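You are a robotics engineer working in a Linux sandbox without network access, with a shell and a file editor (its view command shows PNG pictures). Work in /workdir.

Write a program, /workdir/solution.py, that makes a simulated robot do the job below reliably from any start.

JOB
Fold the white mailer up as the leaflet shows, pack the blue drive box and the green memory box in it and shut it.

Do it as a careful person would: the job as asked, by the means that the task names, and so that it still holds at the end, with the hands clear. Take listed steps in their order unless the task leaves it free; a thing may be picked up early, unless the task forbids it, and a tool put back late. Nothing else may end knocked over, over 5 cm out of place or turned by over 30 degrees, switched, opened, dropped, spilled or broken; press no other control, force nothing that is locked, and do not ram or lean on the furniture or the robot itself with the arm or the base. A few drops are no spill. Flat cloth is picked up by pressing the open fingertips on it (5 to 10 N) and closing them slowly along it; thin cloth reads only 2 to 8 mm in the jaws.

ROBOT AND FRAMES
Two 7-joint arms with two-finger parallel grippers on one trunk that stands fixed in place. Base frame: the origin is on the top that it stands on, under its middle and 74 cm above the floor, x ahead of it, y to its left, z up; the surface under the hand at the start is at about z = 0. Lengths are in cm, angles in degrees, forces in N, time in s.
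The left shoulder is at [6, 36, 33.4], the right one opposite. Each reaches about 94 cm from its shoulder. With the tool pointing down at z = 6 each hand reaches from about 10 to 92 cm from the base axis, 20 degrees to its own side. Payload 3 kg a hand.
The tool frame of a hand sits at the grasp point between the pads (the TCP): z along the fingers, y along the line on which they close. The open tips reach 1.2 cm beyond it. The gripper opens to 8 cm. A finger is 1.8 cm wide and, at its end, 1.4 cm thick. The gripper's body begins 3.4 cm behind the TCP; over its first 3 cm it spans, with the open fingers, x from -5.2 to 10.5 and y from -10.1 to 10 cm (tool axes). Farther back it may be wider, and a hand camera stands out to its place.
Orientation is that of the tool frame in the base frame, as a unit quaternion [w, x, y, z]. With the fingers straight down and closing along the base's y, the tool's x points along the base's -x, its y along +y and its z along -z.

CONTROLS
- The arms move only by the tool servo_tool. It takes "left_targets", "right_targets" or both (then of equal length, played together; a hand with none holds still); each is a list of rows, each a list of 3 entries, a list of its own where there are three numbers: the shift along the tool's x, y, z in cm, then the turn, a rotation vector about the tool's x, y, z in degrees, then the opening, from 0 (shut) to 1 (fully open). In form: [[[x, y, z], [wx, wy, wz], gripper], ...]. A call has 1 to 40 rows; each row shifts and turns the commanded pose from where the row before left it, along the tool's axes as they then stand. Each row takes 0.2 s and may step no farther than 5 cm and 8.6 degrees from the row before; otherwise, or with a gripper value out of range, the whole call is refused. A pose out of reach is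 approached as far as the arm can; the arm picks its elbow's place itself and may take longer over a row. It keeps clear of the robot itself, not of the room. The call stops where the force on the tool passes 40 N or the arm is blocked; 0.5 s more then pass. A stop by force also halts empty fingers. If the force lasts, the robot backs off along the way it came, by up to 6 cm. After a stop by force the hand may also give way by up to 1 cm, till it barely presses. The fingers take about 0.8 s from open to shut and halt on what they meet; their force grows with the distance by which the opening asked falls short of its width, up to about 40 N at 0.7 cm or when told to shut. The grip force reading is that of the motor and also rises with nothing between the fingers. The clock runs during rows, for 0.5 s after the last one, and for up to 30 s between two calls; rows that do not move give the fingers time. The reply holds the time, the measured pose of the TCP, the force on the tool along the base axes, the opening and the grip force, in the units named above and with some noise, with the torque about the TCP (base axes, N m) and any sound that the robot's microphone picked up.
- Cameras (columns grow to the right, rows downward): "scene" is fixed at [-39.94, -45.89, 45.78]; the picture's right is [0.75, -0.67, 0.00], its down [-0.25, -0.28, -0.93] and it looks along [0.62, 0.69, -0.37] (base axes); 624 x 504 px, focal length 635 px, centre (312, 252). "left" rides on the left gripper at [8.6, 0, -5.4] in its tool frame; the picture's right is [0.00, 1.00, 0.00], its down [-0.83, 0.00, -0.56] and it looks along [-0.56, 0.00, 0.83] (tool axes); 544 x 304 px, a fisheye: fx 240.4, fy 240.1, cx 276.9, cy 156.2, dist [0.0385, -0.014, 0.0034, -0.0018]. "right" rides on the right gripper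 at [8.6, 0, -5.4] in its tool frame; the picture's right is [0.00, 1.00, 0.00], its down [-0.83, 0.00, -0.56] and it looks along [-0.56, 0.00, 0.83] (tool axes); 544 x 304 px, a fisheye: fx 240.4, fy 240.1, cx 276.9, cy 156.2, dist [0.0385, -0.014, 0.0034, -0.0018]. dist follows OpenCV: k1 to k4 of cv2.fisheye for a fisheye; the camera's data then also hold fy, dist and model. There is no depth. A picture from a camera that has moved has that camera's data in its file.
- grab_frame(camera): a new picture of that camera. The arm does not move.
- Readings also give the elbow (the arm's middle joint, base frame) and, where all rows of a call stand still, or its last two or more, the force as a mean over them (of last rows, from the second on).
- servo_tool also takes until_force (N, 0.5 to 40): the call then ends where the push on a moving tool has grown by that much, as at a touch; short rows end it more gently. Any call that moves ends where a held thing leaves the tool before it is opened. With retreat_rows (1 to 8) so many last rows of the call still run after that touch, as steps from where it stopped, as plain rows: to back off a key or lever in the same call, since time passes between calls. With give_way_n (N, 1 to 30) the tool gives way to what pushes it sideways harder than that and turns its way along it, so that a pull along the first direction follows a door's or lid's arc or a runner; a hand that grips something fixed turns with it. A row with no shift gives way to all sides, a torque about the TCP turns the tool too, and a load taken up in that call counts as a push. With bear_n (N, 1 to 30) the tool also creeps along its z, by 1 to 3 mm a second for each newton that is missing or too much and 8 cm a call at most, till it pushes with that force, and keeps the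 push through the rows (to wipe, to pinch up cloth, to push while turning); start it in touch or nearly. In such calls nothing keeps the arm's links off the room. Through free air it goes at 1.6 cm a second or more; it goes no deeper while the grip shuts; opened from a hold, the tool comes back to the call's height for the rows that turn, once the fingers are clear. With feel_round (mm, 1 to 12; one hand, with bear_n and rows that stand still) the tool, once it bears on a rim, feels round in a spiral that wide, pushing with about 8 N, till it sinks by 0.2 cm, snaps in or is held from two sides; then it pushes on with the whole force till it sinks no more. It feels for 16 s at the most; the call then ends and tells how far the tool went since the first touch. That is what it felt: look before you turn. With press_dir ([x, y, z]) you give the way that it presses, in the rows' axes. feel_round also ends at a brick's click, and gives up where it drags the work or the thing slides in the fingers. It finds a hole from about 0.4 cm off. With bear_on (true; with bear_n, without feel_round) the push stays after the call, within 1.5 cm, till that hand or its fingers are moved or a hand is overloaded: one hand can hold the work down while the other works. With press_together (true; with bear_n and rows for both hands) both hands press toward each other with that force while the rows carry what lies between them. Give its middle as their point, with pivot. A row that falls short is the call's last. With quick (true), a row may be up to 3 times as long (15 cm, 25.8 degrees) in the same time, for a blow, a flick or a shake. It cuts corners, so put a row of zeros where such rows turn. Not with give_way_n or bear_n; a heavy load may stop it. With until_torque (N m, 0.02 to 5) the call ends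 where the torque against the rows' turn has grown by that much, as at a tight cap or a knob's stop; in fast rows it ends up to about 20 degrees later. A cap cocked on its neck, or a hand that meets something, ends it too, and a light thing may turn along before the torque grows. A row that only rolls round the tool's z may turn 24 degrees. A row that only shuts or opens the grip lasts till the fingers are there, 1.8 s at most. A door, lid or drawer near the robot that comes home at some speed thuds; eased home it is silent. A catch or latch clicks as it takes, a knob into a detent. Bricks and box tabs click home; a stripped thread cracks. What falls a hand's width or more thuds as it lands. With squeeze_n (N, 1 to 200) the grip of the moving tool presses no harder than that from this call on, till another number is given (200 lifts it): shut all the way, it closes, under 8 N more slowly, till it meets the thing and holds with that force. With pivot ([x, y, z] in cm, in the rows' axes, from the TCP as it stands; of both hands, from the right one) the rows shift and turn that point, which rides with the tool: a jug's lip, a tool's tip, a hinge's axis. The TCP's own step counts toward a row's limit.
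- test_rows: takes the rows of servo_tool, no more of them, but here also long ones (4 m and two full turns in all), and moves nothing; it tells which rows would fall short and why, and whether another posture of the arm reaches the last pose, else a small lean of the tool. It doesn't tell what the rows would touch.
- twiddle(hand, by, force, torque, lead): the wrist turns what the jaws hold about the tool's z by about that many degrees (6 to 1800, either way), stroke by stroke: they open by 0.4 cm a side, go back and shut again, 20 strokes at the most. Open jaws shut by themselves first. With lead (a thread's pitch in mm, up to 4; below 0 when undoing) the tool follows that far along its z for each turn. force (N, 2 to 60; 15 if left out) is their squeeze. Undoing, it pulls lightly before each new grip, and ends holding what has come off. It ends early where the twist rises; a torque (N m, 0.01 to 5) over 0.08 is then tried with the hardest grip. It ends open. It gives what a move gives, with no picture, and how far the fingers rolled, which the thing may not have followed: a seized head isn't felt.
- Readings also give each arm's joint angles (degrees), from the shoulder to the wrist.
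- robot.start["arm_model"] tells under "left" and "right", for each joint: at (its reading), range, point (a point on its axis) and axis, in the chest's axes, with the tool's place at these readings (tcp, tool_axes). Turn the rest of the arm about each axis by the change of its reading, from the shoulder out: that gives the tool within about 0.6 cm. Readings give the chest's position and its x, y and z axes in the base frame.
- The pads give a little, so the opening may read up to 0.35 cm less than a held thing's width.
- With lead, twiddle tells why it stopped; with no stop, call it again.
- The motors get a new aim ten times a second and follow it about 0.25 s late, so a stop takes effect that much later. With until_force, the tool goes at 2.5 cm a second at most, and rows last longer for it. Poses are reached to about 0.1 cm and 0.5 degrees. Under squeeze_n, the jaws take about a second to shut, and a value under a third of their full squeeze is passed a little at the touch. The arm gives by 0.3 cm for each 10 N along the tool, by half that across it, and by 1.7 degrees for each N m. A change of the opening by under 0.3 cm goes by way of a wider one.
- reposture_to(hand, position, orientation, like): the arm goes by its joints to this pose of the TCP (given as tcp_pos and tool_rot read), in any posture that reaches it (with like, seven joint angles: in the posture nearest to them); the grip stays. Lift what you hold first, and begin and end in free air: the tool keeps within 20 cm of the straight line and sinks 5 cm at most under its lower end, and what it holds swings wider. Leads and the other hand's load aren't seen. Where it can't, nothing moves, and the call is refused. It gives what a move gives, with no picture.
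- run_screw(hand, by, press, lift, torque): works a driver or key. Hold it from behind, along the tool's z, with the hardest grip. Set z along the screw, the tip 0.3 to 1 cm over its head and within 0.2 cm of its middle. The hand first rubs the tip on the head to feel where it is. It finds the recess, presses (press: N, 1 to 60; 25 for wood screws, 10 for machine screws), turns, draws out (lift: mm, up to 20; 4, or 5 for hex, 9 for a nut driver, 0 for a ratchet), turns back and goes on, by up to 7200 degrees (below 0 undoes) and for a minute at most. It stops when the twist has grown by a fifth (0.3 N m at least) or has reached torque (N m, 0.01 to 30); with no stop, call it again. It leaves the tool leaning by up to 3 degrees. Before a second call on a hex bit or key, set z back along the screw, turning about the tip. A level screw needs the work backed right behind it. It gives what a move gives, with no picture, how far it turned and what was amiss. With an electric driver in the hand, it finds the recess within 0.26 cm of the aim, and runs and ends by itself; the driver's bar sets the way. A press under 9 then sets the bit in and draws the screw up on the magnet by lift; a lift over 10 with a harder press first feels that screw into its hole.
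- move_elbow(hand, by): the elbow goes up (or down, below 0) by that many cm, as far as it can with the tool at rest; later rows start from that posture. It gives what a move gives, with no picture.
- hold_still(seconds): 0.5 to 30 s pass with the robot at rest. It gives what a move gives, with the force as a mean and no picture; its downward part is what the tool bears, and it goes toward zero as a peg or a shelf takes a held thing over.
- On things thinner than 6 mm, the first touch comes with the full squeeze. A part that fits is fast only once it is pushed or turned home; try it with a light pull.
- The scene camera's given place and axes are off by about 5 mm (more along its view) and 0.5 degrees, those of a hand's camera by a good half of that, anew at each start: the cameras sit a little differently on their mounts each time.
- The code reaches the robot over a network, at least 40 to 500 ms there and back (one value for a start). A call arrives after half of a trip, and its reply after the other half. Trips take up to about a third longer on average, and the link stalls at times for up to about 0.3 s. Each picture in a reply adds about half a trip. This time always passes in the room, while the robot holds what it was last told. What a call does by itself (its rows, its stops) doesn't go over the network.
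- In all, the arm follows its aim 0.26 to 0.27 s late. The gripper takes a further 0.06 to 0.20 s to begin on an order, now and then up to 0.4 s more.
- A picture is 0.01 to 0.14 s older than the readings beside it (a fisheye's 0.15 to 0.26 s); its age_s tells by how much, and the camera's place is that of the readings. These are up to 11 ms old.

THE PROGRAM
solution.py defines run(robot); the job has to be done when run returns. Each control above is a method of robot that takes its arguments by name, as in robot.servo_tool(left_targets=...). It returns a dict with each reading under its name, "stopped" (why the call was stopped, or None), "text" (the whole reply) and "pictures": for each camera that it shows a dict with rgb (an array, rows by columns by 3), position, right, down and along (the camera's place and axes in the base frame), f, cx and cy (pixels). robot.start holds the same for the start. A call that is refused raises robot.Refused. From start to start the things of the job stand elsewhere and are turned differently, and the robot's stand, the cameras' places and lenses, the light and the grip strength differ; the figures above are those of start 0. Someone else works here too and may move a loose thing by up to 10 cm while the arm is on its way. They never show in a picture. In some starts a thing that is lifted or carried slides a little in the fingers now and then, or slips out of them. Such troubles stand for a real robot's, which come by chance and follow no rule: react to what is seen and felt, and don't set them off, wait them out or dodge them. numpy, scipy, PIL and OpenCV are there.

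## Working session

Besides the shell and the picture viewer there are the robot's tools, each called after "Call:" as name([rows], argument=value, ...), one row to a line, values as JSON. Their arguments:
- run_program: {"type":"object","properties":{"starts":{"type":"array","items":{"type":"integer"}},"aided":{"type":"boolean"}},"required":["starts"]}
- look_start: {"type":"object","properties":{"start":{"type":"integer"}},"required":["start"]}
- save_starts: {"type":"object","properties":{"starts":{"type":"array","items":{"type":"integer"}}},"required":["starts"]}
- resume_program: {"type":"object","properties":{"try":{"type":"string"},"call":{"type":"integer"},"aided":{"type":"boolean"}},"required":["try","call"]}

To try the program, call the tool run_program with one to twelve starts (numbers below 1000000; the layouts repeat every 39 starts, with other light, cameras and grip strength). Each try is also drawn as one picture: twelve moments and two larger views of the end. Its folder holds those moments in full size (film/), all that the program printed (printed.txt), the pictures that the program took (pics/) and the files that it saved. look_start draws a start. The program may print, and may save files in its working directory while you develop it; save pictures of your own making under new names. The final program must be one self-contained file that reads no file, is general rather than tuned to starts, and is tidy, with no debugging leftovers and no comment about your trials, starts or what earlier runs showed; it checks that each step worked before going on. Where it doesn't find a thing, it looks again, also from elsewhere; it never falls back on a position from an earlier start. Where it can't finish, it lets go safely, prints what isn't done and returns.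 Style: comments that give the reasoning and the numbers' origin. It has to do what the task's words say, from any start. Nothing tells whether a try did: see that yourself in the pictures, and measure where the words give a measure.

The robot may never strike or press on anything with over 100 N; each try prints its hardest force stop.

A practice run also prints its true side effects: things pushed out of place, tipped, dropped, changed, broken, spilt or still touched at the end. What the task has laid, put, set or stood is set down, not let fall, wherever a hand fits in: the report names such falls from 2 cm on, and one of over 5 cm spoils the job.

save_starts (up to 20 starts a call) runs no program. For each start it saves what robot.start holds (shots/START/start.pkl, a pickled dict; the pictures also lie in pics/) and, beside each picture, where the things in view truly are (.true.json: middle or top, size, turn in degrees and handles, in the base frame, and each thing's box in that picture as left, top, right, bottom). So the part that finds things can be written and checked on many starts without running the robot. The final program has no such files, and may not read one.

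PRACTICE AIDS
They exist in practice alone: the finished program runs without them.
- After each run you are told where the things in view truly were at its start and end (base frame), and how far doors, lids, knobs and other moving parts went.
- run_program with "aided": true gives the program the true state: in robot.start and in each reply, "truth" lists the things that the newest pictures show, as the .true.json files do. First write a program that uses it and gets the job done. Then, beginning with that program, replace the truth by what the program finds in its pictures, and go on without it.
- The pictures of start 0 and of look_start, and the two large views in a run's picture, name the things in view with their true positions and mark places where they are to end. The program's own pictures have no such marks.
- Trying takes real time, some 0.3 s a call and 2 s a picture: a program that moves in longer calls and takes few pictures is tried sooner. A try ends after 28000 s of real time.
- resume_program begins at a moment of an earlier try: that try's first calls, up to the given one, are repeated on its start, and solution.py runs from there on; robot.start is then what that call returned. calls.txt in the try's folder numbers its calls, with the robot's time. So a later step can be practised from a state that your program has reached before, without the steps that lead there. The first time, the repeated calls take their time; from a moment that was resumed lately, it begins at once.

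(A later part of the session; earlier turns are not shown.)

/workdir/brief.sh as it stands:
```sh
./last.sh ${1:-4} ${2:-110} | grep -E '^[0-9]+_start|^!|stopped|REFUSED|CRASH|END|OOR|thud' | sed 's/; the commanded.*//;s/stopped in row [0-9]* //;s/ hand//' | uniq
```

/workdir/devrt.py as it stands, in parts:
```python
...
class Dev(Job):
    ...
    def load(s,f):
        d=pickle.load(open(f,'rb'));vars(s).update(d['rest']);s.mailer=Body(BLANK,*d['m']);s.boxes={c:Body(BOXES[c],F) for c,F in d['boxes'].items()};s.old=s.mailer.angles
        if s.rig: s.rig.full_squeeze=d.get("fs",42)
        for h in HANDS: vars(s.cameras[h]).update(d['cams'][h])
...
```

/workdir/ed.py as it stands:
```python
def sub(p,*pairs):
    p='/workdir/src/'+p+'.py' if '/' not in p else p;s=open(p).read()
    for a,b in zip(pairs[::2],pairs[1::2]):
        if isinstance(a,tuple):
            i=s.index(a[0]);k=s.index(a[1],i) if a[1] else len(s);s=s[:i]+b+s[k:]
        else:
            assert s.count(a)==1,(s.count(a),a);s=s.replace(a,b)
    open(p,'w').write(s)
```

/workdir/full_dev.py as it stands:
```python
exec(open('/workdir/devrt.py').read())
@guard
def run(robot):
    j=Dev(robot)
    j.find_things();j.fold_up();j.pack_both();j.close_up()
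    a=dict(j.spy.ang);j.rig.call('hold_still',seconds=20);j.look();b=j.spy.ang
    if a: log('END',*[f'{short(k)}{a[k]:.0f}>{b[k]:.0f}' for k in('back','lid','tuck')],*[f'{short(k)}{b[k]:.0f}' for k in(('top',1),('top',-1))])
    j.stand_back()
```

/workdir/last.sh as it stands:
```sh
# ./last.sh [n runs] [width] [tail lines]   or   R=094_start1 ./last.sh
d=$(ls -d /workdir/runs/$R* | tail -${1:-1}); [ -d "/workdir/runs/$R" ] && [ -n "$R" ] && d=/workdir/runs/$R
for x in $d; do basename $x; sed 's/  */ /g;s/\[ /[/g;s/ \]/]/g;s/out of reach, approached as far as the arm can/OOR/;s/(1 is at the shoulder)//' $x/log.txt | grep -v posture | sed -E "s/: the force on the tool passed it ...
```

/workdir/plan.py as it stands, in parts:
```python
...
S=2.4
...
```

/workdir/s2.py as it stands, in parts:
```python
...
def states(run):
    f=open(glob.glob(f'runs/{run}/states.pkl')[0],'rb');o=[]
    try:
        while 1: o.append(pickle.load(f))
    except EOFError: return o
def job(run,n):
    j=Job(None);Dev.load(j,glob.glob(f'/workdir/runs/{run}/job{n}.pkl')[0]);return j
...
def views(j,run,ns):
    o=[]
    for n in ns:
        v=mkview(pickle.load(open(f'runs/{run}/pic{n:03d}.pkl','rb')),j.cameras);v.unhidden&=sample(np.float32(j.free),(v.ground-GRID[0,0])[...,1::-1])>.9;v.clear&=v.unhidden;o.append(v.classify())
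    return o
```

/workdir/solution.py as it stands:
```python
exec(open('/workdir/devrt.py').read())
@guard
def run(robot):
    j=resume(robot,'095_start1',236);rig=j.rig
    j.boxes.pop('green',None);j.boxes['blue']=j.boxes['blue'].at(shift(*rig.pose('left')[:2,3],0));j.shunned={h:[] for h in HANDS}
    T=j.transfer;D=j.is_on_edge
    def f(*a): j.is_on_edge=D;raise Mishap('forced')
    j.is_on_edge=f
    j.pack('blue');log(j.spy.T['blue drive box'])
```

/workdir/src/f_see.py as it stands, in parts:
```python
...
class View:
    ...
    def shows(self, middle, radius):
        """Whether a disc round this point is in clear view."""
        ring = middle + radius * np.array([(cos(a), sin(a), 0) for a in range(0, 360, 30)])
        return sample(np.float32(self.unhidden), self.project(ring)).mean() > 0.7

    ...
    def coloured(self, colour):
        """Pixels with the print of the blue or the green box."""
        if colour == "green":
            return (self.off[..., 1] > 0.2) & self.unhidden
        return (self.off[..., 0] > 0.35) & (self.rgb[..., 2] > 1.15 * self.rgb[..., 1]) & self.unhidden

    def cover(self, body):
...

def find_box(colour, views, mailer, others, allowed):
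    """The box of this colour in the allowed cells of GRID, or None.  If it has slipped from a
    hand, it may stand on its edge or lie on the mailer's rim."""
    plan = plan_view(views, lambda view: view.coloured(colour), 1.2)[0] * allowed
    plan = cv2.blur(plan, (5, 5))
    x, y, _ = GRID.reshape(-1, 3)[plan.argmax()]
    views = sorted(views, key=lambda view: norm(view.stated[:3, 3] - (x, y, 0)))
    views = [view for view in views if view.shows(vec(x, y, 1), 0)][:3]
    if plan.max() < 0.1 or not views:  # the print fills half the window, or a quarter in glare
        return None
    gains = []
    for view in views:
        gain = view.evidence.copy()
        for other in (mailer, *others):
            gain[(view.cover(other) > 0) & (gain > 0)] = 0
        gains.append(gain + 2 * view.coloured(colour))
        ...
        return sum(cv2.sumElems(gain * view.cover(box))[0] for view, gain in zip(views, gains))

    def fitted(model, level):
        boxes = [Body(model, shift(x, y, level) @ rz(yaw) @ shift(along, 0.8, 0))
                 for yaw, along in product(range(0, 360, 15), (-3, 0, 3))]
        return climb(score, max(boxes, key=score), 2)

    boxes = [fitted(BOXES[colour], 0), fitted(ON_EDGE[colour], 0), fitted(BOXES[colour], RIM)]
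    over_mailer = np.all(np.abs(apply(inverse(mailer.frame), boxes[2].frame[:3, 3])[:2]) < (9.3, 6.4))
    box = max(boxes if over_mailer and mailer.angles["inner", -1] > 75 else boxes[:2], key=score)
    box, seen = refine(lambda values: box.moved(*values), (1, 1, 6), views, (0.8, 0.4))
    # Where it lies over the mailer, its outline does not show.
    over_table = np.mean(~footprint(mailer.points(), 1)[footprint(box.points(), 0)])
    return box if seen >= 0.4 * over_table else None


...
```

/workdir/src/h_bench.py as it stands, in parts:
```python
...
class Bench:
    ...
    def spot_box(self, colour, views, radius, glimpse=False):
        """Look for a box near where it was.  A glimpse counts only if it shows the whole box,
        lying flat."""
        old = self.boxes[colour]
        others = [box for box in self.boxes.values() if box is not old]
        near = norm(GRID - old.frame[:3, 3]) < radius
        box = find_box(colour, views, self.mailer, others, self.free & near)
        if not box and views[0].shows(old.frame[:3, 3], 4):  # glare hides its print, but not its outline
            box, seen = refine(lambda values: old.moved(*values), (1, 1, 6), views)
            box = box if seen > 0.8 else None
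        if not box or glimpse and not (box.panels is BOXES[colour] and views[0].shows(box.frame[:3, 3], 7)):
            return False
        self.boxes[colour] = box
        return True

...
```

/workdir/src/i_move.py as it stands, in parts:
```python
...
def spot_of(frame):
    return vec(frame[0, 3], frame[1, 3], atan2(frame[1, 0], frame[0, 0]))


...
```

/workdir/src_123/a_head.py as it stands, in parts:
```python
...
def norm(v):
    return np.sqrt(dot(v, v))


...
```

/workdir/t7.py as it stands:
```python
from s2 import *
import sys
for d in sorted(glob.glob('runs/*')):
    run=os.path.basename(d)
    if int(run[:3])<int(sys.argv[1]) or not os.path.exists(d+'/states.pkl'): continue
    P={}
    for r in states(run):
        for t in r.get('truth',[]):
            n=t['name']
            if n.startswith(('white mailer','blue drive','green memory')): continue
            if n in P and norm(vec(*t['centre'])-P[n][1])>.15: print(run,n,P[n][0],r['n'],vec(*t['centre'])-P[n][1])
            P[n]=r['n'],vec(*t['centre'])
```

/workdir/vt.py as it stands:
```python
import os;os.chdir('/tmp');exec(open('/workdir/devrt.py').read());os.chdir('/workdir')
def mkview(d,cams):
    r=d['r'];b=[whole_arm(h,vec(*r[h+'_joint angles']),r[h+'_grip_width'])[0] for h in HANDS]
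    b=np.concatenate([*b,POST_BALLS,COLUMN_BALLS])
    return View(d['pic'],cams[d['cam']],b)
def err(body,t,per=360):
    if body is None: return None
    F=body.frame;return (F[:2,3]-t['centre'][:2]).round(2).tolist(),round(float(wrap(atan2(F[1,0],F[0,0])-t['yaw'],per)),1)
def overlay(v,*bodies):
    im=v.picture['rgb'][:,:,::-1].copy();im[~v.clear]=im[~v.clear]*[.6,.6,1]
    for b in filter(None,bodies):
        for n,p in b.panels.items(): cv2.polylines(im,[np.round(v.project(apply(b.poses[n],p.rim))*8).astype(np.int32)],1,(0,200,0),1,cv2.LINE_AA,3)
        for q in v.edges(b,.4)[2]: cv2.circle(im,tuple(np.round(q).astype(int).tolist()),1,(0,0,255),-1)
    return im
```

```bash
cd /workdir && cat > t3.py <<'E'
from s2 import *
j=job('129_start1',241);j.boxes.pop('green',None);ims=[]
import vt
real=vt.refine
def rf(*a):
    b_,s=real(*a);print('  refine',b_.frame[:3,3],spot_of(b_.frame)[2].round(),b_.panels is ON_EDGE['blue'],round(s,2));L.append(b_);return b_,s
vt.refine=rf
for n in (243,246,263,265):
    L=[];V=views(j,'129_start1',[n]);print(n,j.spot_box('blue',V,16 if n!=246 else 6),j.boxes['blue'].frame[:3,3],pickle.load(open(f'runs/129_start1/pic{n}.pkl','rb'))['T']['blue drive box'])
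    im=np.uint8(V[0].rgb*(.5+.45*V[0].clear[...,None]))
    if L: cv2.drawContours(im,cv2.findContours(V[0].cover(L[0]),cv2.RETR_LIST,1)[0],-1,(255,0,0),1)
    ims.append(im)
cv2.imwrite('/tmp/a.png',np.hstack(ims[:2])[...,::-1])
E
python3 t3.py
```

```text
  refine [32.1 10.2  6.2] 151.0 False 0.65
243 True [32.1 10.2  6.2] {'name': 'blue drive box', 'centre': [32.2, 10.5, 6.9], 'size': [10.5, 4.5, 1.6], 'yaw': 155.0, 'tilt': 12, 'foot_top_z': [4.9, 8.8]}
  refine [31.9 10.5  6.2] 152.0 False 0.58
246 False [32.1 10.2  6.2] {'name': 'blue drive box', 'centre': [32.2, 10.5, 6.9], 'size': [10.5, 4.5, 1.6], 'yaw': 155.0, 'tilt': 12, 'foot_top_z': [4.9, 8.8]}
  refine [31.4 12.   0. ] -27.0 False 0.44
263 True [31.4 12.   0. ] {'name': 'blue drive box', 'centre': [32.2, 10.5, 6.9], 'size': [10.5, 4.5, 1.6], 'yaw': 155.0, 'tilt': 12, 'foot_top_z': [4.9, 8.8]}
  refine [31.6 11.9  0. ] 153.0 False 0.52
265 True [31.6 11.9  0. ] {'name': 'blue drive box', 'centre': [32.2, 10.5, 6.9], 'size': [10.5, 4.5, 1.6], 'yaw': 155.0, 'tilt': 12, 'foot_top_z': [4.9, 8.8]}
```

View /tmp/a.png

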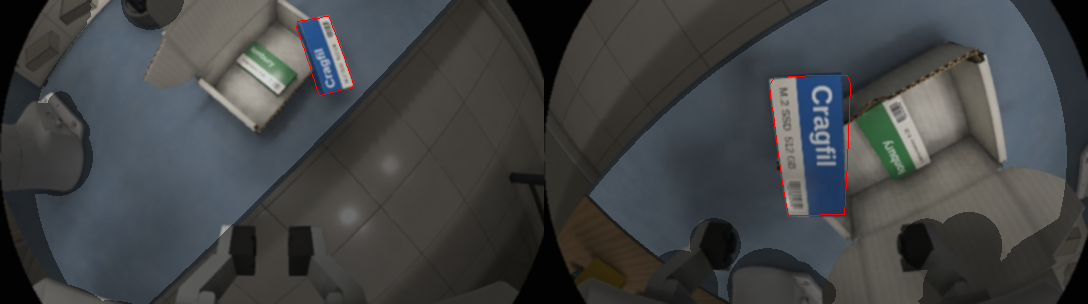

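```bash
cd /workdir && python3 - <<'E'
from ed import sub
sub('f_see',"def find_box(colour, views, mailer, others, allowed):","def find_box(colour, views, mailer, others, allowed, last_level=0):",
"view.coloured(colour), 1.2)[0]","view.coloured(colour), last_level + 1.2)[0]","view.shows(vec(x, y, 1), 0)","view.shows(vec(x, y, last_level + 1), 0)","< (9.3, 6.4))","< (9.8, 6.9))")
sub('h_bench',"others, self.free & near)","others, self.free & near, old.frame[2, 3])","near = norm(GRID - old.frame[:3, 3]) < radius","near = norm((GRID - old.frame[:3, 3])[..., :2]) < radius")
E
python3 t3.py | cut -c1-60
```

```text
  refine [32.1 10.2  6.2] 151.0 False 0.65
243 True [32.1 10.2  6.2] {'name': 'blue drive box', 'centre
  refine [31.9 10.5  6.2] -28.0 False 0.6
246 True [31.9 10.5  6.2] {'name': 'blue drive box', 'centre
  refine [32.2 10.3  6.2] -27.0 False 0.65
263 True [32.2 10.3  6.2] {'name': 'blue drive box', 'centre
  refine [32.2 10.4  6.2] -27.0 False 0.63
265 True [32.2 10.4  6.2] {'name': 'blue drive box', 'centre
```

Call:
resume_program(try="095_start1", call=236, aided=true)

```text
start 1: the program ran to its end; ended at 655 s after 17 calls; force stops 0; side effects: none; picture: runs/130_start1/film.png
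truly, at the start (base frame, cm): white mailer middle [28.5, -1.3, 0.2], turned 86.0 degrees; blue drive box middle [25.2, -33.9, 0.8], turned 27.0 degrees; white mailer inside top [28.1, -1.3, 0.3], turned 86.0 degrees; green memory box middle [11.7, 19.9, 0.8], turned 70.0 degrees; white mailer left front ear middle [36.0, -12.7, 0.2], turned to -0.0 degrees (shut 90.0, open 0.0); white mailer left inner wall middle [27.2, -19.6, 0.2], turned to 0.0 degrees (shut 90.0, open 0.0); white mailer right front ear middle [37.5, 8.9, 0.2], turned to -0.0 degrees (shut 90.0, open 0.0); white mailer left wall top middle [27.5, -16.4, 0.2], turned to 0.0 degrees (shut 90.0, open 0.0); white mailer left outer wall middle [27.7, -13.1, 0.2], turned to -0.0 degrees (shut 90.0, open 0.0); white mailer front wall middle [36.8, -1.9, 0.2], turned to 0.0 degrees (shut 90.0, open 0.0); white mailer right wall top middle [29.6, 13.7, 0.2], turned to 0.0 degrees (shut 90.0, open 0.0); white mailer right outer wall middle [29.4, 10.4, 0.2], turned to -0.0 degrees (shut 90.0, open 0.0); white mailer right inner wall middle [29.8, 16.9, 0.2], turned to 0.0 degrees (shut 90.0, open 0.0)
truly, at the end (base frame, cm): white mailer middle [26.8, 4.8, 0.2], turned 95.0 degrees; blue drive box middle [26.1, 4.9, 2.7], turned -105.0 degrees; white mailer inside top [26.4, 4.8, 0.3], turned 95.0 degrees; green memory box middle [26.5, 4.7, 1.1], turned 5.0 degrees; white mailer tuck flap middle [19.0, 4.1, 19.0], turned to -0.0 degrees (shut 90.0, open 0.0); white mailer lid middle [20.1, 4.2, 11.2], turned to -1.5 degrees (shut 90.0, open 0.0); white mailer left lid wing middle [20.9, -5.6, 11.3], turned to -0.1 degrees (shut 90.0, open 0.0); white mailer right lid wing middle [19.2, 14.0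, 11.3], turned to 0.1 degrees (shut 90.0, open 0.0); white mailer left wall top middle [27.5, -3.7, 6.1], turned to 87.1 degrees (shut 90.0, open 0.0); white mailer left inner wall middle [27.5, -3.3, 3.2], turned to 92.1 degrees (shut 90.0, open 0.0); white mailer left outer wall middle [27.6, -4.0, 3.1], turned to 89.5 degrees (shut 90.0, open 0.0); white mailer right wall top middle [26.1, 13.3, 6.1], turned to 89.4 degrees (shut 90.0, open 0.0); white mailer back wall middle [21.1, 4.3, 3.1], turned to 83.8 degrees (shut 90.0, open 0.0); white mailer front wall middle [32.5, 5.3, 3.1], turned to 83.6 degrees (shut 90.0, open 0.0); white mailer right inner wall middle [26.1, 12.9, 3.2], turned to 89.9 degrees (shut 90.0, open 0.0); white mailer right back ear middle [22.7, 13.0, 3.2], turned to 89.4 degrees (shut 90.0, open 0.0)
truly, parts that move: white mailer left front ear turns from 90 (shut) to 0 (open) degrees: -0 at the start, -0 to 89.4 on the way, 89.4 at the end; white mailer left inner wall turns from 90 (shut) to 0 (open) degrees: 0 at the start, 0 to 92.1 on the way, 92.1 at the end; white mailer right front ear turns from 90 (shut) to 0 (open) degrees: -0 at the start, -0 to -0 on the way, -0 at the end; white mailer left wall top turns from 90 (shut) to 0 (open) degrees: 0 at the start, 0 to 87.2 on the way, 87.1 at the end; white mailer left outer wall turns from 90 (shut) to 0 (open) degrees: -0 at the start, -0 to 89.5 on the way, 89.5 at the end; white mailer front wall turns from 90 (shut) to 0 (open) degrees: 0 at the start, 0 to 83.6 on the way, 83.6 at the end; white mailer right wall top turns from 90 (shut) to 0 (open) degrees: 0 at the start, 0 to 89.4 on the way, 89.4 at the end; white mailer right outer wall turns from 90 (shut) to 0 (open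) degrees: -0 at the start, -0 to 89.5 on the way, 89.5 at the end
```

```bash
cd /workdir && ./last.sh 1 170 40
```

```text
130_start1
! 0 packing the blue box: forced
241 t627 see [26.5 4.8 94.7] |
243 <transfer blue L2.8 tilt0 [32. 10. 151.] [27. 5. 95.]
253 t655 L2.8 see [26.6 4.8 95.] |
{'name': 'blue drive box', 'centre': [26.1, 4.9, 2.7], 'size': [10.5, 4.5, 1.6], 'yaw': -105.0, 'tilt': 0, 'foot_top_z': [1.9, 3.5]}
```

```bash
cd /workdir && cat > t3.py <<'E'
from s2 import *
N=0
for f in sorted(glob.glob('runs/*/states.pkl')):
    run=f.split('/')[1]
    if int(run[:3])<95: continue
    try: calls={int(l.split()[0]):l.split()[-1] for l in open(f'runs/{run}/calls.txt') if l[0].isdigit()}
    except Exception: continue
    last={};S=states(run)
    if not S or S[0]['n']>3: continue
    N+=1
    for r in S:
        for t in r.get('truth',[]):
            k=t['name']
            if k.startswith('white mailer '): continue
            c=vec(*t['centre'])
            if k in last and norm(c-last[k][1])>2.5 and all(calls.get(i)!='servo_tool' for i in range(last[k][0]+1,r['n']+1)): print(run,r['n'],k,last[k][1][:2],c[:2])
            last[k]=r['n'],c
print(N)
E
python3 t3.py; grep -l "moving the mailer: the mailer does not" runs/1*/log.txt
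```

```text
099_start4 260 green memory box [ 41.1 -35.8] [ 36.  -35.7]
102_start20 301 green memory box [ 45.1 -33. ] [ 39.6 -32.8]
103_start34 228 green memory box [30.6 44.5] [33.  35.1]
114_start1023 180 blue drive box [ 37.7 -38.8] [ 40.8 -47.6]
123_start1046 32 blue drive box [ 15.4 -24.5] [ 11.4 -30.9]
124_start1059 231 green memory box [29.1 58. ] [25.  58.9]
109
runs/114_start1026/log.txt
```

```bash
cd /workdir && cp full_dev.py solution.py
```

```text
(no output)
```

Call:
run_program(starts=[1069,1070,1071,1072,1073,1074,1075,1076,1077,1078,1079,1080], aided=true)

```text
start 1069: the program ran to its end; ended at 1000 s after 338 calls; force stops 0; side effects: none; picture: runs/131_start1069/film.png
truly, at the start (base frame, cm): white mailer middle [24.2, 13.2, 0.2], turned 97.0 degrees; blue drive box middle [2.8, -14.7, 0.8], turned 14.0 degrees; white mailer inside top [23.8, 13.1, 0.3], turned 97.0 degrees; green memory box middle [25.7, 47.5, 0.8], turned 68.0 degrees; white mailer left front ear middle [33.6, 3.3, 0.2], turned to -0.0 degrees (shut 90.0, open 0.0)
truly, at the end (base frame, cm): white mailer middle [27.9, -9.9, 0.2], turned 60.0 degrees; white mailer left wall top middle [23.7, -17.3, 6.1], turned to 86.6 degrees (shut 90.0, open 0.0); white mailer left lid wing middle [24.1, -16.6, 3.9], turned to 89.1 degrees (shut 90.0, open 0.0); white mailer left outer wall middle [23.5, -17.6, 3.1], turned to 89.5 degrees (shut 90.0, open 0.0); white mailer left inner wall middle [23.9, -16.9, 3.2], turned to 92.7 degrees (shut 90.0, open 0.0)
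truly, parts that move: white mailer left front ear turns from 90 (shut) to 0 (open) degrees: -0 at the start, -0 to 146 on the way, 89.4 at the end; white mailer right inner wall turns from 90 (shut) to 0 (open) degrees: 0 at the start, -0.8 to 107.6 on the way, 89.1 at the end; white mailer right wall top turns from 90 (shut) to 0 (open) degrees: 0 at the start, 0 to 98.1 on the way, 90.2 at the end; white mailer right front ear turns from 90 (shut) to 0 (open) degrees: -0 at the start, -0 to 144.8 on the way, 89.4 at the end; white mailer right outer wall turns from 90 (shut) to 0 (open) degrees: -0 at the start, -0 to 90.5 on the way, 89.5 at the end; white mailer back wall turns from 90 (shut) to 0 (open) degrees: -0 at the start, -0.1 to 91.3 on the way, 91.2 at the end; white mailer right back ear turns from 90 (shut) to 0 (open) degrees: 0 at the start, 0 to 143.1 on the way, 89.5 at the end; white mailer front wall turns from 90 (shut) to 0 (open) degrees: 0 at the start, -0.1 to 87 on the way, 84.1 at the end

start 1070: the program ran to its end; ended at 1450 s after 522 calls; force stops 1, the hardest at 40 N; side effects: none; picture: runs/131_start1070/film.png
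truly, at the start (base frame, cm): white mailer middle [21.9, -21.2, 0.2], turned 51.0 degrees; blue drive box middle [22.5, -57.5, 0.8], turned -62.0 degrees; white mailer inside top [21.6, -21.0, 0.3], turned 51.0 degrees; green memory box middle [9.3, 19.6, 0.8], turned 156.0 degrees; white mailer right inner wall middle [33.4, -6.9, 0.2], turned to 0.0 degrees (shut 90.0, open 0.0); white mailer right front ear middle [35.1, -17.9, 0.2], turned to -0.0 degrees (shut 90.0, open 0.0); white mailer right wall top middle [31.4, -9.4, 0.2], turned to 0.0 degrees (shut 90.0, open 0.0)
truly, at the end (base frame, cm): white mailer left wall top middle [23.5, -17.3, 6.1], turned to 81.2 degrees (shut 90.0, open 0.0); white mailer left lid wing middle [24.0, -16.5, 3.9], turned to 92.7 degrees (shut 90.0, open 0.0); white mailer left outer wall middle [23.3, -17.6, 3.1], turned to 89.6 degrees (shut 90.0, open 0.0); white mailer left inner wall middle [23.7, -17.0, 3.3], turned to 98.0 degrees (shut 90.0, open 0.0)
truly, parts that move: white mailer right inner wall turns from 90 (shut) to 0 (open) degrees: 0 at the start, -1.1 to 106.2 on the way, 92.5 at the end; white mailer right front ear turns from 90 (shut) to 0 (open) degrees: -0 at the start, -0 to 147.3 on the way, 89.8 at the end; white mailer right wall top turns from 90 (shut) to 0 (open) degrees: 0 at the start, 0 to 99.4 on the way, 86.8 at the end; white mailer left front ear turns from 90 (shut) to 0 (open) degrees: -0 at the start, -0 to 143.4 on the way, 89.4 at the end; white mailer front wall turns from 90 (shut) to 0 (open) degrees: 0 at the start, -0.2 to 92.6 on the way, 83.5 at the end; white mailer left outer wall turns from 90 (shut) to 0 (open) degrees: -0 at the start, -0 to 90.1 on the way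, 89.6 at the end; white mailer left wall top turns from 90 (shut) to 0 (open) degrees: 0 at the start, -0.7 to 87.9 on the way, 81.2 at the end; white mailer left inner wall turns from 90 (shut) to 0 (open) degrees: 0 at the start, 0 to 110.2 on the way, 98 at the end

start 1071: the program ran to its end; ended at 1196 s after 424 calls; force stops 0; side effects: none; picture: runs/131_start1071/film.png
truly, at the start (base frame, cm): white mailer middle [12.8, -19.1, 0.2], turned -69.0 degrees; blue drive box middle [31.0, 14.7, 0.8], turned 85.0 degrees; green memory box middle [14.3, -59.2, 0.8], turned -149.0 degrees; mailer leaflet middle [52.4, -18.2, 13.3], turned -92.0 degrees; white mailer tuck flap middle [35.6, -10.5, 0.2], turned to -0.0 degrees (shut 90.0, open 0.0)
truly, at the end (base frame, cm): white mailer left wall top middle [26.2, -18.0, 6.1], turned to 87.6 degrees (shut 90.0, open 0.0); white mailer left outer wall middle [26.3, -18.4, 3.1], turned to 89.5 degrees (shut 90.0, open 0.0); white mailer left lid wing middle [26.1, -17.2, 4.0], turned to 89.8 degrees (shut 90.0, open 0.0); white mailer left inner wall middle [26.1, -17.7, 3.2], turned to 91.7 degrees (shut 90.0, open 0.0); mailer leaflet middle [52.4, -18.2, 13.3], turned -92.0 degrees
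truly, parts that move: white mailer tuck flap turns from 90 (shut) to 0 (open) degrees: -0 at the start, -0 to 100.7 on the way, 90.8 at the end; white mailer right inner wall turns from 90 (shut) to 0 (open) degrees: 0 at the start, 0 to 109.1 on the way, 90.9 at the end; white mailer right wall top turns from 90 (shut) to 0 (open) degrees: 0 at the start, -0.2 to 94.1 on the way, 88.4 at the end; white mailer right back ear turns from 90 (shut) to 0 (open) degrees: 0 at the start, 0 to 143.5 on the way, 89.5 at the end; white mailer right outer wall turns from 90 (shut) to 0 (open) degrees: -0 at the start, -0 to 90.4 on the way, 89.5 at the end; white mailer right lid wing turns from 90 (shut) to 0 (open) degrees: 0 at the start, 0 to 162.8 on the way, 93.4 at the end; white mailer left lid wing turns from 90 (shut) to 0 (open) degrees: 0 at the start, -0.4 to 157.5 on the way, 89.8 at the end; white mailer left back ear turns from 90 (shut) to 0 (open) degrees: 0 at the start, 0 to 144 on the way, 89.5 at the end

start 1072: the program ran to its end; ended at 981 s after 354 calls; force stops 0; side effects: none; picture: runs/131_start1072/film.png
truly, at the start (base frame, cm): white mailer middle [12.7, -8.5, 0.2], turned -89.0 degrees; blue drive box middle [36.1, 21.8, 0.8], turned 101.0 degrees; white mailer inside top [13.1, -8.5, 0.3], turned -89.0 degrees; green memory box middle [34.1, -28.1, 0.8], turned -175.0 degrees; mug middle [63.0, -45.0, 4.8], turned -50.0 degrees; mailer leaflet middle [55.8, 12.7, 13.3], turned -85.0 degrees; insulating tape middle [66.0, -31.0, 1.0], turned -90.0 degrees; white mailer tuck flap middle [37.0, -8.0, 0.2], turned to -0.0 degrees (shut 90.0, open 0.0); white mailer right lid wing middle [29.5, -18.0, 0.2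], turned to 0.0 degrees (shut 90.0, open 0.0); white mailer left lid wing middle [29.1, 1.7, 0.2], turned to 0.0 degrees (shut 90.0, open 0.0); white mailer lid middle [29.2, -8.1, 0.2], turned to -0.0 degrees (shut 90.0, open 0.0)
truly, at the end (base frame, cm): white mailer left wall top middle [26.2, -18.2, 6.1], turned to 88.7 degrees (shut 90.0, open 0.0); white mailer left outer wall middle [26.3, -18.6, 3.1], turned to 89.5 degrees (shut 90.0, open 0.0); white mailer left lid wing middle [26.0, -17.3, 3.9], turned to 93.5 degrees (shut 90.0, open 0.0); white mailer left inner wall middle [26.1, -17.9, 3.2], turned to 90.6 degrees (shut 90.0, open 0.0)
truly, parts that move: white mailer tuck flap turns from 90 (shut) to 0 (open) degrees: -0 at the start, -0 to 101.6 on the way, 90.6 at the end; white mailer right lid wing turns from 90 (shut) to 0 (open) degrees: 0 at the start, 0 to 163.4 on the way, 93.5 at the end; white mailer left lid wing turns from 90 (shut) to 0 (open) degrees: 0 at the start, -0.2 to 162.8 on the way, 93.5 at the end; white mailer lid turns from 90 (shut) to 0 (open) degrees: -0 at the start, -1.6 to 88.3 on the way, 88.3 at the end; white mailer right inner wall turns from 90 (shut) to 0 (open) degrees: 0 at the start, 0 to 110.4 on the way, 91.5 at the end; white mailer left inner wall turns from 90 (shut) to 0 (open) degrees: 0 at the start, 0 to 110.4 on the way, 90.6 at the end; white mailer left wall top turns from 90 (shut) to 0 (open) degrees: 0 at the start, -0.7 to 89.9 on the way, 88.7 at the end; white mailer left back ear turns from 90 (shut) to 0 (open) degrees: 0 at the start, 0 to 140.2 on the way, 89.5 at the end

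start 1073: the program ran to its end; ended at 1014 s after 367 calls; force stops 0; side effects: none; picture: runs/131_start1073/film.png
truly, at the start (base frame, cm): white mailer middle [14.5, -14.8, 0.2], turned -116.0 degrees; blue drive box middle [3.8, 15.9, 0.8], turned 11.0 degrees; white mailer inside top [14.9, -15.0, 0.3], turned -116.0 degrees; green memory box middle [25.4, -46.3, 0.8], turned 103.0 degrees; mailer leaflet middle [55.9, -6.2, 13.3], turned -77.0 degrees; white mailer left lid wing middle [33.7, -13.3, 0.2], turned to 0.0 degrees (shut 90.0, open 0.0); white mailer tuck flap middle [36.3, -25.6, 0.2], turned to -0.0 degrees (shut 90.0, open 0.0); white mailer left back ear middle [26.7, -8.7, 0.2], turned to 0.0 degrees (shut 90.0, open 0.0); white mailer lid middle [29.3, -22.2, 0.2], turned to -0.0 degrees (shut 90.0, open 0.0); white mailer left inner wall middle [22.6, 1.6, 0.2], turned to 0.0 degrees (shut 90.0, open 0.0); white mailer left wall top middle [21.2, -1.3, 0.2], turned to 0.0 degrees (shut 90.0, open 0.0); white mailer left outer wall middle [19.7, -4.2, 0.2], turned to -0.0 degrees (shut 90.0, open 0.0); white mailer back wall middle [22.0, -18.5, 0.2], turned to -0.0 degrees (shut 90.0, open 0.0); insulating tape middle [66.0, -41.0, 1.0], turned -90.0 degrees
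truly, at the end (base frame, cm): white mailer left wall top middle [25.9, -18.2, 6.1], turned to 89.4 degrees (shut 90.0, open 0.0); white mailer left outer wall middle [26.0, -18.6, 3.1], turned to 89.5 degrees (shut 90.0, open 0.0); white mailer left lid wing middle [25.8, -17.5, 3.9], turned to 88.8 degrees (shut 90.0, open 0.0); white mailer left inner wall middle [25.9, -17.9, 3.2], turned to 90.0 degrees (shut 90.0, open 0.0)
truly, parts that move: white mailer left lid wing turns from 90 (shut) to 0 (open) degrees: 0 at the start, -0.7 to 154.6 on the way, 88.8 at the end; white mailer tuck flap turns from 90 (shut) to 0 (open) degrees: -0 at the start, -0 to 100.6 on the way, 90.5 at the end; white mailer left back ear turns from 90 (shut) to 0 (open) degrees: 0 at the start, 0 to 142.8 on the way, 89.5 at the end; white mailer lid turns from 90 (shut) to 0 (open) degrees: -0 at the start, -1.4 to 88.5 on the way, 88.5 at the end; white mailer left inner wall turns from 90 (shut) to 0 (open) degrees: 0 at the start, 0 to 109.8 on the way, 90 at the end; white mailer left wall top turns from 90 (shut) to 0 (open) degrees: 0 at the start, -0.7 to 90.4 on the way, 89.4 at the end; white mailer left outer wall turns from 90 (shut) to 0 (open) degrees: -0 at the start, -0 to 90.2 on the way, 89.5 at the end; white mailer back wall turns from 90 (shut) to 0 (open) degrees: -0 at the start, -0.1 to 91.3 on the way, 91.3 at the end

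start 1074: the program ran to its end; ended at 1027 s after 457 calls; force stops 0; side effects: none; picture: runs/131_start1074/film.png
truly, at the start (base frame, cm): white mailer middle [25.3, 1.3, 0.2], turned 67.0 degrees; blue drive box middle [27.8, -34.3, 0.8], turned 80.0 degrees; white mailer inside top [24.9, 1.5, 0.3], turned 67.0 degrees; green memory box middle [19.4, 27.6, 0.8], turned -57.0 degrees; white mailer right inner wall middle [32.3, 18.2, 0.2], turned to 0.0 degrees (shut 90.0, open 0.0); white mailer right front ear middle [37.0, 8.2, 0.2], turned to -0.0 degrees (shut 90.0, open 0.0); white mailer right wall top middle [31.1, 15.2, 0.2], turned to 0.0 degrees (shut 90.0, open 0.0); white mailer right outer wall middle [29.8, 12.2, 0.2], turned to -0.0 degrees (shut 90.0, open 0.0); white mailer right back ear middle [21.9, 14.5, 0.2], turned to 0.0 degrees (shut 90.0, open 0.0); white mailer front wall middle [32.9, -1.9, 0.2], turned to 0.0 degrees (shut 90.0, open 0.0)
truly, at the end (base frame, cm): white mailer middle [25.5, 5.0, 0.2], turned 103.0 degrees; blue drive box middle [32.0, -49.8, 0.8], turned -90.0 degrees; white mailer inside top [25.1, 4.9, 0.3], turned 103.0 degrees; green memory box middle [32.0, 49.0, 0.8], turned -90.0 degrees; white mailer tuck flap middle [18.0, 3.3, 19.0], turned to -0.0 degrees (shut 90.0, open 0.0); white mailer lid middle [18.9, 3.5, 11.2], turned to -0.2 degrees (shut 90.0, open 0.0); white mailer left lid wing middle [21.1, -6.1, 11.3], turned to 0.1 degrees (shut 90.0, open 0.0); white mailer right lid wing middle [16.8, 13.1, 11.3], turned to 0.1 degrees (shut 90.0, open 0.0); white mailer right wall top middle [23.6, 13.3, 6.1], turned to 88.1 degrees (shut 90.0, open 0.0); white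 mailer left back ear middle [24.0, -5.1, 3.2], turned to 65.1 degrees (shut 90.0, open 0.0); white mailer back wall middle [19.9, 3.7, 3.1], turned to 83.5 degrees (shut 90.0, open 0.0); white mailer left front ear middle [30.7, -2.9, 3.2], turned to 82.4 degrees (shut 90.0, open 0.0); white mailer front wall middle [31.0, 6.2, 3.1], turned to 83.6 degrees (shut 90.0, open 0.0); white mailer right inner wall middle [23.7, 12.9, 3.2], turned to 91.2 degrees (shut 90.0, open 0.0); white mailer right back ear middle [20.3, 12.6, 3.2], turned to 89.4 degrees (shut 90.0, open 0.0); white mailer right outer wall middle [23.5, 13.6, 3.1], turned to 89.5 degrees (shut 90.0, open 0.0)
truly, parts that move: white mailer right inner wall turns from 90 (shut) to 0 (open) degrees: 0 at the start, 0 to 109.4 on the way, 91.2 at the end; white mailer right front ear turns from 90 (shut) to 0 (open) degrees: -0 at the start, -0 to 143.6 on the way, 89.4 at the end; white mailer right wall top turns from 90 (shut) to 0 (open) degrees: 0 at the start, 0 to 98.1 on the way, 88.1 at the end; white mailer right outer wall turns from 90 (shut) to 0 (open) degrees: -0 at the start, -0 to 90.4 on the way, 89.5 at the end; white mailer right back ear turns from 90 (shut) to 0 (open) degrees: 0 at the start, 0 to 144.3 on the way, 89.4 at the end; white mailer front wall turns from 90 (shut) to 0 (open) degrees: 0 at the start, -0.2 to 91.3 on the way, 83.6 at the end; white mailer right lid wing turns from 90 (shut) to 0 (open) degrees: 0 at the start, 0 to 0.1 on the way, 0.1 at the end; white mailer back wall turns from 90 (shut) to 0 (open) degrees: -0 at the start, -0.1 to 90.8 on the way, 83.5 at the end

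start 1075: the program ran to its end; ended at 1152 s after 380 calls; force stops 3, the hardest at 46 N; side effects: none; picture: runs/131_start1075/film.png
truly, at the start (base frame, cm): white mailer middle [13.0, 11.4, 0.2], turned -82.0 degrees; blue drive box middle [25.4, 35.8, 0.8], turned -45.0 degrees; white mailer inside top [13.4, 11.4, 0.3], turned -82.0 degrees; green memory box middle [3.5, -16.1, 0.8], turned 77.0 degrees; mailer leaflet middle [53.3, 15.2, 13.3], turned -72.0 degrees; white mailer tuck flap middle [37.2, 14.6, 0.2], turned to -0.0 degrees (shut 90.0, open 0.0); white mailer right lid wing middle [30.8, 3.8, 0.2], turned to 0.0 degrees (shut 90.0, open 0.0); white mailer lid middle [29.4, 13.5, 0.2], turned to -0.0 degrees (shut 90.0, open 0.0); white mailer right back ear middle [22.6, 1.7, 0.2], turned to 0.0 degrees (shut 90.0, open 0.0); insulating tape middle [66.0, -21.0, 1.0], turned -90.0 degrees; white mailer back wall middle [21.3, 12.5, 0.2], turned to -0.0 degrees (shut 90.0, open 0.0); white mailer left lid wing middle [28.2, 23.3, 0.2], turned to 0.0 degrees (shut 90.0, open 0.0); white mailer right wall top middle [15.0, -3.6, 0.2], turned to 0.0 degrees (shut 90.0, open 0.0); white mailer right outer wall middle [14.6, -0.3, 0.2], turned to -0.0 degrees (shut 90.0, open 0.0); white mailer right inner wall middle [15.4, -6.8, 0.2], turned to 0.0 degrees (shut 90.0, open 0.0); mug middle [63.0, -35.0, 4.8], turned -50.0 degrees
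truly, at the end (base frame, cm): white mailer left wall top middle [26.8, -18.2, 6.0], turned to 92.5 degrees (shut 90.0, open 0.0); white mailer left outer wall middle [26.8, -18.5, 3.1], turned to 89.5 degrees (shut 90.0, open 0.0); white mailer left lid wing middle [26.6, -17.4, 3.9], turned to 88.9 degrees (shut 90.0, open 0.0); white mailer left inner wall middle [26.7, -17.8, 3.1], turned to 86.8 degrees (shut 90.0, open 0.0)
truly, parts that move: white mailer tuck flap turns from 90 (shut) to 0 (open) degrees: -0 at the start, -0 to 119.2 on the way, 90.3 at the end; white mailer right lid wing turns from 90 (shut) to 0 (open) degrees: 0 at the start, 0 to 157.6 on the way, 90.1 at the end; white mailer lid turns from 90 (shut) to 0 (open) degrees: -0 at the start, -2.2 to 88.9 on the way, 88.8 at the end; white mailer right back ear turns from 90 (shut) to 0 (open) degrees: 0 at the start, 0 to 141.9 on the way, 89.5 at the end; white mailer back wall turns from 90 (shut) to 0 (open) degrees: -0 at the start, -0.1 to 91.1 on the way, 91.1 at the end; white mailer left lid wing turns from 90 (shut) to 0 (open) degrees: 0 at the start, -1 to 152.8 on the way, 88.9 at the end; white mailer right wall top turns from 90 (shut) to 0 (open) degrees: 0 at the start, 0 to 96.4 on the way, 89.2 at the end; white mailer right outer wall turns from 90 (shut) to 0 (open) degrees: -0 at the start, -0 to 90 on the way, 89.5 at the end

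start 1076: the program ran to its end; ended at 1066 s after 350 calls; force stops 0; side effects: none; picture: runs/131_start1076/film.png
truly, at the start (base frame, cm): white mailer middle [13.1, 10.4, 0.2], turned -86.0 degrees; blue drive box middle [28.4, 35.5, 0.8], turned 110.0 degrees; white mailer inside top [13.5, 10.4, 0.3], turned -86.0 degrees; green memory box middle [13.9, -18.6, 0.8], turned 28.0 degrees; mailer leaflet middle [51.4, 18.2, 13.3], turned -97.0 degrees; white mailer tuck flap middle [37.4, 12.0, 0.2], turned to -0.0 degrees (shut 90.0, open 0.0); white mailer lid middle [29.6, 11.5, 0.2], turned to -0.0 degrees (shut 90.0, open 0.0); white mailer right lid wing middle [30.3, 1.7, 0.2], turned to 0.0 degrees (shut 90.0, open 0.0); white mailer left lid wing middle [29.0, 21.3, 0.2], turned to 0.0 degrees (shut 90.0, open 0.0); white mailer back wall middle [21.4, 11.0, 0.2], turned to -0.0 degrees (shut 90.0, open 0.0); white mailer right back ear middle [22.0, 0.1, 0.2], turned to 0.0 degrees (shut 90.0, open 0.0); white mailer left back ear middle [20.6, 21.8, 0.2], turned to 0.0 degrees (shut 90.0, open 0.0); insulating tape middle [66.0, -21.0, 1.0], turned -90.0 degrees; white mailer right outer wall middle [13.9, -1.4, 0.2], turned to -0.0 degrees (shut 90.0, open 0.0); white mailer right wall top middle [14.1, -4.6, 0.2], turned to 0.0 degrees (shut 90.0, open 0.0); white mailer right inner wall middle [14.3, -7.9, 0.2], turned to 0.0 degrees (shut 90.0, open 0.0)
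truly, at the end (base frame, cm): white mailer left wall top middle [26.2, -18.3, 6.1], turned to 89.2 degrees (shut 90.0, open 0.0); white mailer left outer wall middle [26.3, -18.6, 3.1], turned to 89.5 degrees (shut 90.0, open 0.0); white mailer left lid wing middle [26.0, -17.4, 3.9], turned to 93.3 degrees (shut 90.0, open 0.0); white mailer left inner wall middle [26.1, -18.0, 3.2], turned to 90.1 degrees (shut 90.0, open 0.0); mailer leaflet middle [51.4, 18.2, 13.3], turned -97.0 degrees
truly, parts that move: white mailer tuck flap turns from 90 (shut) to 0 (open) degrees: -0 at the start, -0.3 to 100.9 on the way, 90.2 at the end; white mailer lid turns from 90 (shut) to 0 (open) degrees: -0 at the start, -2.8 to 88.9 on the way, 88.8 at the end; white mailer right lid wing turns from 90 (shut) to 0 (open) degrees: 0 at the start, 0 to 162.6 on the way, 92.1 at the end; white mailer left lid wing turns from 90 (shut) to 0 (open) degrees: 0 at the start, 0 to 161.7 on the way, 93.3 at the end; white mailer back wall turns from 90 (shut) to 0 (open) degrees: -0 at the start, -0 to 91.3 on the way, 91.2 at the end; white mailer right back ear turns from 90 (shut) to 0 (open) degrees: 0 at the start, 0 to 141.5 on the way, 89.5 at the end; white mailer left back ear turns from 90 (shut) to 0 (open) degrees: 0 at the start, 0 to 143.4 on the way, 89.5 at the end; white mailer right outer wall turns from 90 (shut) to 0 (open) degrees: -0 at the start, -0 to 90.4 on the way, 89.5 at the end

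start 1077: the program ran to its end; ended at 1089 s after 332 calls; force stops 0; side effects: none; picture: runs/131_start1077/film.png
truly, at the start (base frame, cm): white mailer middle [22.1, 0.7, 0.2], turned 120.0 degrees; blue drive box middle [22.5, -26.7, 0.8], turned 25.0 degrees; white mailer inside top [21.8, 0.5, 0.3], turned 120.0 degrees; green memory box middle [27.1, 45.0, 0.8], turned -103.0 degrees; white mailer left front ear middle [34.6, -4.6, 0.2], turned to -0.0 degrees (shut 90.0, open 0.0)
truly, at the end (base frame, cm): white mailer left wall top middle [23.4, -17.2, 6.1], turned to 86.2 degrees (shut 90.0, open 0.0); white mailer left lid wing middle [23.9, -16.5, 3.9], turned to 89.8 degrees (shut 90.0, open 0.0); white mailer left outer wall middle [23.3, -17.5, 3.1], turned to 89.5 degrees (shut 90.0, open 0.0); white mailer left inner wall middle [23.6, -16.9, 3.2], turned to 93.1 degrees (shut 90.0, open 0.0)
truly, parts that move: white mailer left front ear turns from 90 (shut) to 0 (open) degrees: -0 at the start, -0 to 142.9 on the way, 89.4 at the end; white mailer right front ear turns from 90 (shut) to 0 (open) degrees: -0 at the start, -0 to 143.9 on the way, 89.4 at the end; white mailer right wall top turns from 90 (shut) to 0 (open) degrees: 0 at the start, 0 to 98 on the way, 89.2 at the end; white mailer right outer wall turns from 90 (shut) to 0 (open) degrees: -0 at the start, -0 to 90.4 on the way, 89.5 at the end; white mailer right inner wall turns from 90 (shut) to 0 (open) degrees: 0 at the start, 0 to 106.3 on the way, 90.1 at the end; white mailer right back ear turns from 90 (shut) to 0 (open) degrees: 0 at the start, 0 to 144.9 on the way, 89.5 at the end; white mailer front wall turns from 90 (shut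) to 0 (open) degrees: 0 at the start, -0.3 to 86.1 on the way, 84 at the end; white mailer back wall turns from 90 (shut) to 0 (open) degrees: -0 at the start, -0.1 to 91.3 on the way, 91.2 at the end

start 1078: the program ran to its end; ended at 947 s after 328 calls; force stops 0; side effects: none; picture: runs/131_start1078/film.png
truly, at the start (base frame, cm): white mailer middle [17.7, 0.1, 0.2], turned 106.0 degrees; blue drive box middle [20.2, -30.4, 0.8], turned 145.0 degrees; white mailer inside top [17.3, 0.0, 0.3], turned 106.0 degrees; green memory box middle [18.2, 26.3, 0.8], turned 159.0 degrees; white mailer left inner wall middle [22.6, -17.5, 0.2], turned to 0.0 degrees (shut 90.0, open 0.0); white mailer left front ear middle [28.5, -8.1, 0.2], turned to -0.0 degrees (shut 90.0, open 0.0); white mailer left wall top middle [21.7, -14.4, 0.2], turned to 0.0 degrees (shut 90.0, open 0.0); white mailer left outer wall middle [20.9, -11.2, 0.2], turned to -0.0 degrees (shut 90.0, open 0.0)
truly, at the end (base frame, cm): white mailer left wall top middle [23.9, -17.2, 6.1], turned to 86.6 degrees (shut 90.0, open 0.0); white mailer left outer wall middle [23.8, -17.5, 3.1], turned to 89.5 degrees (shut 90.0, open 0.0); white mailer left lid wing middle [24.1, -16.4, 3.9], turned to 88.9 degrees (shut 90.0, open 0.0); white mailer left inner wall middle [24.1, -16.9, 3.2], turned to 92.7 degrees (shut 90.0, open 0.0)
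truly, parts that move: white mailer left inner wall turns from 90 (shut) to 0 (open) degrees: 0 at the start, 0 to 110 on the way, 92.7 at the end; white mailer left front ear turns from 90 (shut) to 0 (open) degrees: -0 at the start, -0 to 145.7 on the way, 89.4 at the end; white mailer left wall top turns from 90 (shut) to 0 (open) degrees: 0 at the start, -0.7 to 90.6 on the way, 86.6 at the end; white mailer left outer wall turns from 90 (shut) to 0 (open) degrees: -0 at the start, -0.1 to 90 on the way, 89.5 at the end; white mailer right front ear turns from 90 (shut) to 0 (open) degrees: -0 at the start, -0 to 144.4 on the way, 89.4 at the end; white mailer right wall top turns from 90 (shut) to 0 (open) degrees: 0 at the start, 0 to 97.9 on the way, 89.3 at the end; white mailer right outer wall turns from 90 (shut) to 0 (open) degrees: -0 at the start, -0 to 90.4 on the way, 89.5 at the end; white mailer right inner wall turns from 90 (shut) to 0 (open) degrees: 0 at the start, 0 to 107.1 on the way, 90 at the end

start 1079: the program ran to its end; ended at 1019 s after 357 calls; force stops 1, the hardest at 40 N; side effects: none; picture: runs/131_start1079/film.png
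truly, at the start (base frame, cm): white mailer middle [4.0, -18.9, 0.2], turned -77.0 degrees; blue drive box middle [12.4, 17.8, 0.8], turned 46.0 degrees; white mailer inside top [4.4, -18.9, 0.3], turned -77.0 degrees; green memory box middle [21.8, -35.9, 0.8], turned 129.0 degrees; mailer leaflet middle [51.1, -18.3, 13.3], turned -81.0 degrees
truly, at the end (base frame, cm): white mailer left wall top middle [26.2, -18.3, 6.1], turned to 87.5 degrees (shut 90.0, open 0.0); white mailer left outer wall middle [26.3, -18.7, 3.1], turned to 89.5 degrees (shut 90.0, open 0.0); white mailer left lid wing middle [25.9, -17.4, 3.8], turned to 93.4 degrees (shut 90.0, open 0.0); white mailer left inner wall middle [26.1, -18.0, 3.2], turned to 91.8 degrees (shut 90.0, open 0.0); mailer leaflet middle [52.1, -18.0, 13.3], turned -84.0 degrees; mug middle [58.0, -60.0, 4.8], turned -50.0 degrees
truly, parts that move: white mailer right lid wing turns from 90 (shut) to 0 (open) degrees: 0 at the start, 0 to 162.1 on the way, 92.6 at the end; white mailer right back ear turns from 90 (shut) to 0 (open) degrees: 0 at the start, 0 to 141.3 on the way, 89.5 at the end; white mailer left lid wing turns from 90 (shut) to 0 (open) degrees: 0 at the start, 0 to 163.1 on the way, 93.4 at the end; white mailer left back ear turns from 90 (shut) to 0 (open) degrees: 0 at the start, 0 to 143.2 on the way, 89.5 at the end; white mailer left inner wall turns from 90 (shut) to 0 (open) degrees: 0 at the start, 0 to 110.4 on the way, 91.8 at the end; white mailer left wall top turns from 90 (shut) to 0 (open) degrees: 0 at the start, -0.6 to 88.7 on the way, 87.5 at the end; white mailer left outer wall turns from 90 (shut) to 0 (open) degrees: -0 at the start, -0 to 90.4 on the way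, 89.5 at the end; white mailer tuck flap turns from 90 (shut) to 0 (open) degrees: -0 at the start, -0 to 102.3 on the way, 89.2 at the end

start 1080: the program ran to its end; ended at 1055 s after 378 calls; force stops 0; side effects: none; picture: runs/131_start1080/film.png
truly, at the start (base frame, cm): white mailer middle [12.0, -19.3, 0.2], turned -108.0 degrees; blue drive box middle [13.7, 16.4, 0.8], turned -154.0 degrees; white mailer inside top [12.4, -19.4, 0.3], turned -108.0 degrees; green memory box middle [23.8, -55.3, 0.8], turned -173.0 degrees; mailer leaflet middle [51.4, -12.2, 13.3], turned -75.0 degrees; white mailer left lid wing middle [30.8, -15.0, 0.2], turned to 0.0 degrees (shut 90.0, open 0.0); white mailer tuck flap middle [35.2, -26.7, 0.2], turned to -0.0 degrees (shut 90.0, open 0.0)
truly, at the end (base frame, cm): white mailer left wall top middle [26.1, -18.2, 6.1], turned to 88.8 degrees (shut 90.0, open 0.0); white mailer left outer wall middle [26.2, -18.5, 3.1], turned to 89.5 degrees (shut 90.0, open 0.0); white mailer left lid wing middle [25.9, -17.3, 3.8], turned to 92.5 degrees (shut 90.0, open 0.0); white mailer left inner wall middle [26.0, -17.8, 3.2], turned to 90.5 degrees (shut 90.0, open 0.0)
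truly, parts that move: white mailer left lid wing turns from 90 (shut) to 0 (open) degrees: 0 at the start, -0.4 to 161.6 on the way, 92.5 at the end; white mailer tuck flap turns from 90 (shut) to 0 (open) degrees: -0 at the start, -0.1 to 101 on the way, 89.5 at the end; white mailer right lid wing turns from 90 (shut) to 0 (open) degrees: 0 at the start, 0 to 161 on the way, 92.2 at the end; white mailer right back ear turns from 90 (shut) to 0 (open) degrees: 0 at the start, 0 to 144.5 on the way, 89.5 at the end; white mailer lid turns from 90 (shut) to 0 (open) degrees: -0 at the start, -1.6 to 89.7 on the way, 89.7 at the end; white mailer back wall turns from 90 (shut) to 0 (open) degrees: -0 at the start, -0 to 91.3 on the way, 91.2 at the end; white mailer left inner wall turns from 90 (shut) to 0 (open) degrees: 0 at the start, 0 to 110.8 on the way, 90.5 at the end; white mailer left wall top turns from 90 (shut) to 0 (open) degrees: 0 at the start, -0.7 to 90.3 on the way, 88.8 at the end
```

```bash
cd /workdir && ./brief.sh 12; python3 t7.py 131
```

```text
131_start1069
END B91>91 L89>89 T90>90 rt90 lt87
131_start1070
 164>> (right) at 40 N
! again 172 lifting a side
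! 214 rolling a side over: the left met nothing where it should
! again 224 rolling a side over
! 252 rolling a side over: the left met nothing where it should
! again 262 rolling a side over
! 291 rolling a side over: the left met nothing where it should
! again 300 rolling a side over
! 327 rolling a side over: the left met nothing where it should
! again 337 rolling a side over
END B91>91 L89>89 T90>90 rt87 lt81
131_start1071
 247>> (right): the held thing left the tool
! 249 packing the green box: the box is not in the jaws
! 273 packing the green box: the box is not in the jaws
! 306 packing the blue box: the box has been moved
END B91>91 L88>88 T91>91 rt88 lt88
131_start1072
! 247 packing the blue box: the box is not in the jaws
END B91>91 L88>88 T91>91 rt88 lt89
131_start1073
END B91>91 L88>88 T90>90 rt89 lt89
131_start1074
 35>> (right): the held thing left the tool
! 37 setting the blue box aside: the box is not in the jaws
! 278 rolling a side over: the right met nothing where it should
! again 288 rolling a side over
! 316 rolling a side over: the right met nothing where it should
! again 326 rolling a side over
! 354 rolling a side over: the right met nothing where it should
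! again 364 rolling a side over
! 406 rolling a side over: the right met nothing where it should
! again 416 rolling a side over
! 447 rolling a side over: the right met nothing where it should
CRASH Unfinished('rolling a side over') [('fold_up', 184), ('side', 162), ('fold', 123), ('attempt', 72), ('at
131_start1075
 343>> (left) at 42 N
 345>> (left) at 40 N
 347>> (left) at 46 N
! 347 shutting the lid: (left) at 46 N
! again 360 shutting the lid
END B91>91 L89>89 T90>90 rt89 lt92
131_start1076
END B91>91 L89>89 T90>90 rt88 lt89
131_start1077
END B91>91 L88>88 T90>90 rt89 lt86
131_start1078
END B89>89 L92>92 T87>87 rt89 lt87
131_start1079
 179>> (right) at 40 N
END B91>91 L90>90 T89>89 rt85 lt88
131_start1080
 24>> (right): the held thing left the tool
! 26 setting the blue box aside: the box is not in the jaws
END B91>91 L90>90 T90>90 rt88 lt89
131_start1079 mailer leaflet 34 35 [1.  0.3 0. ]
```

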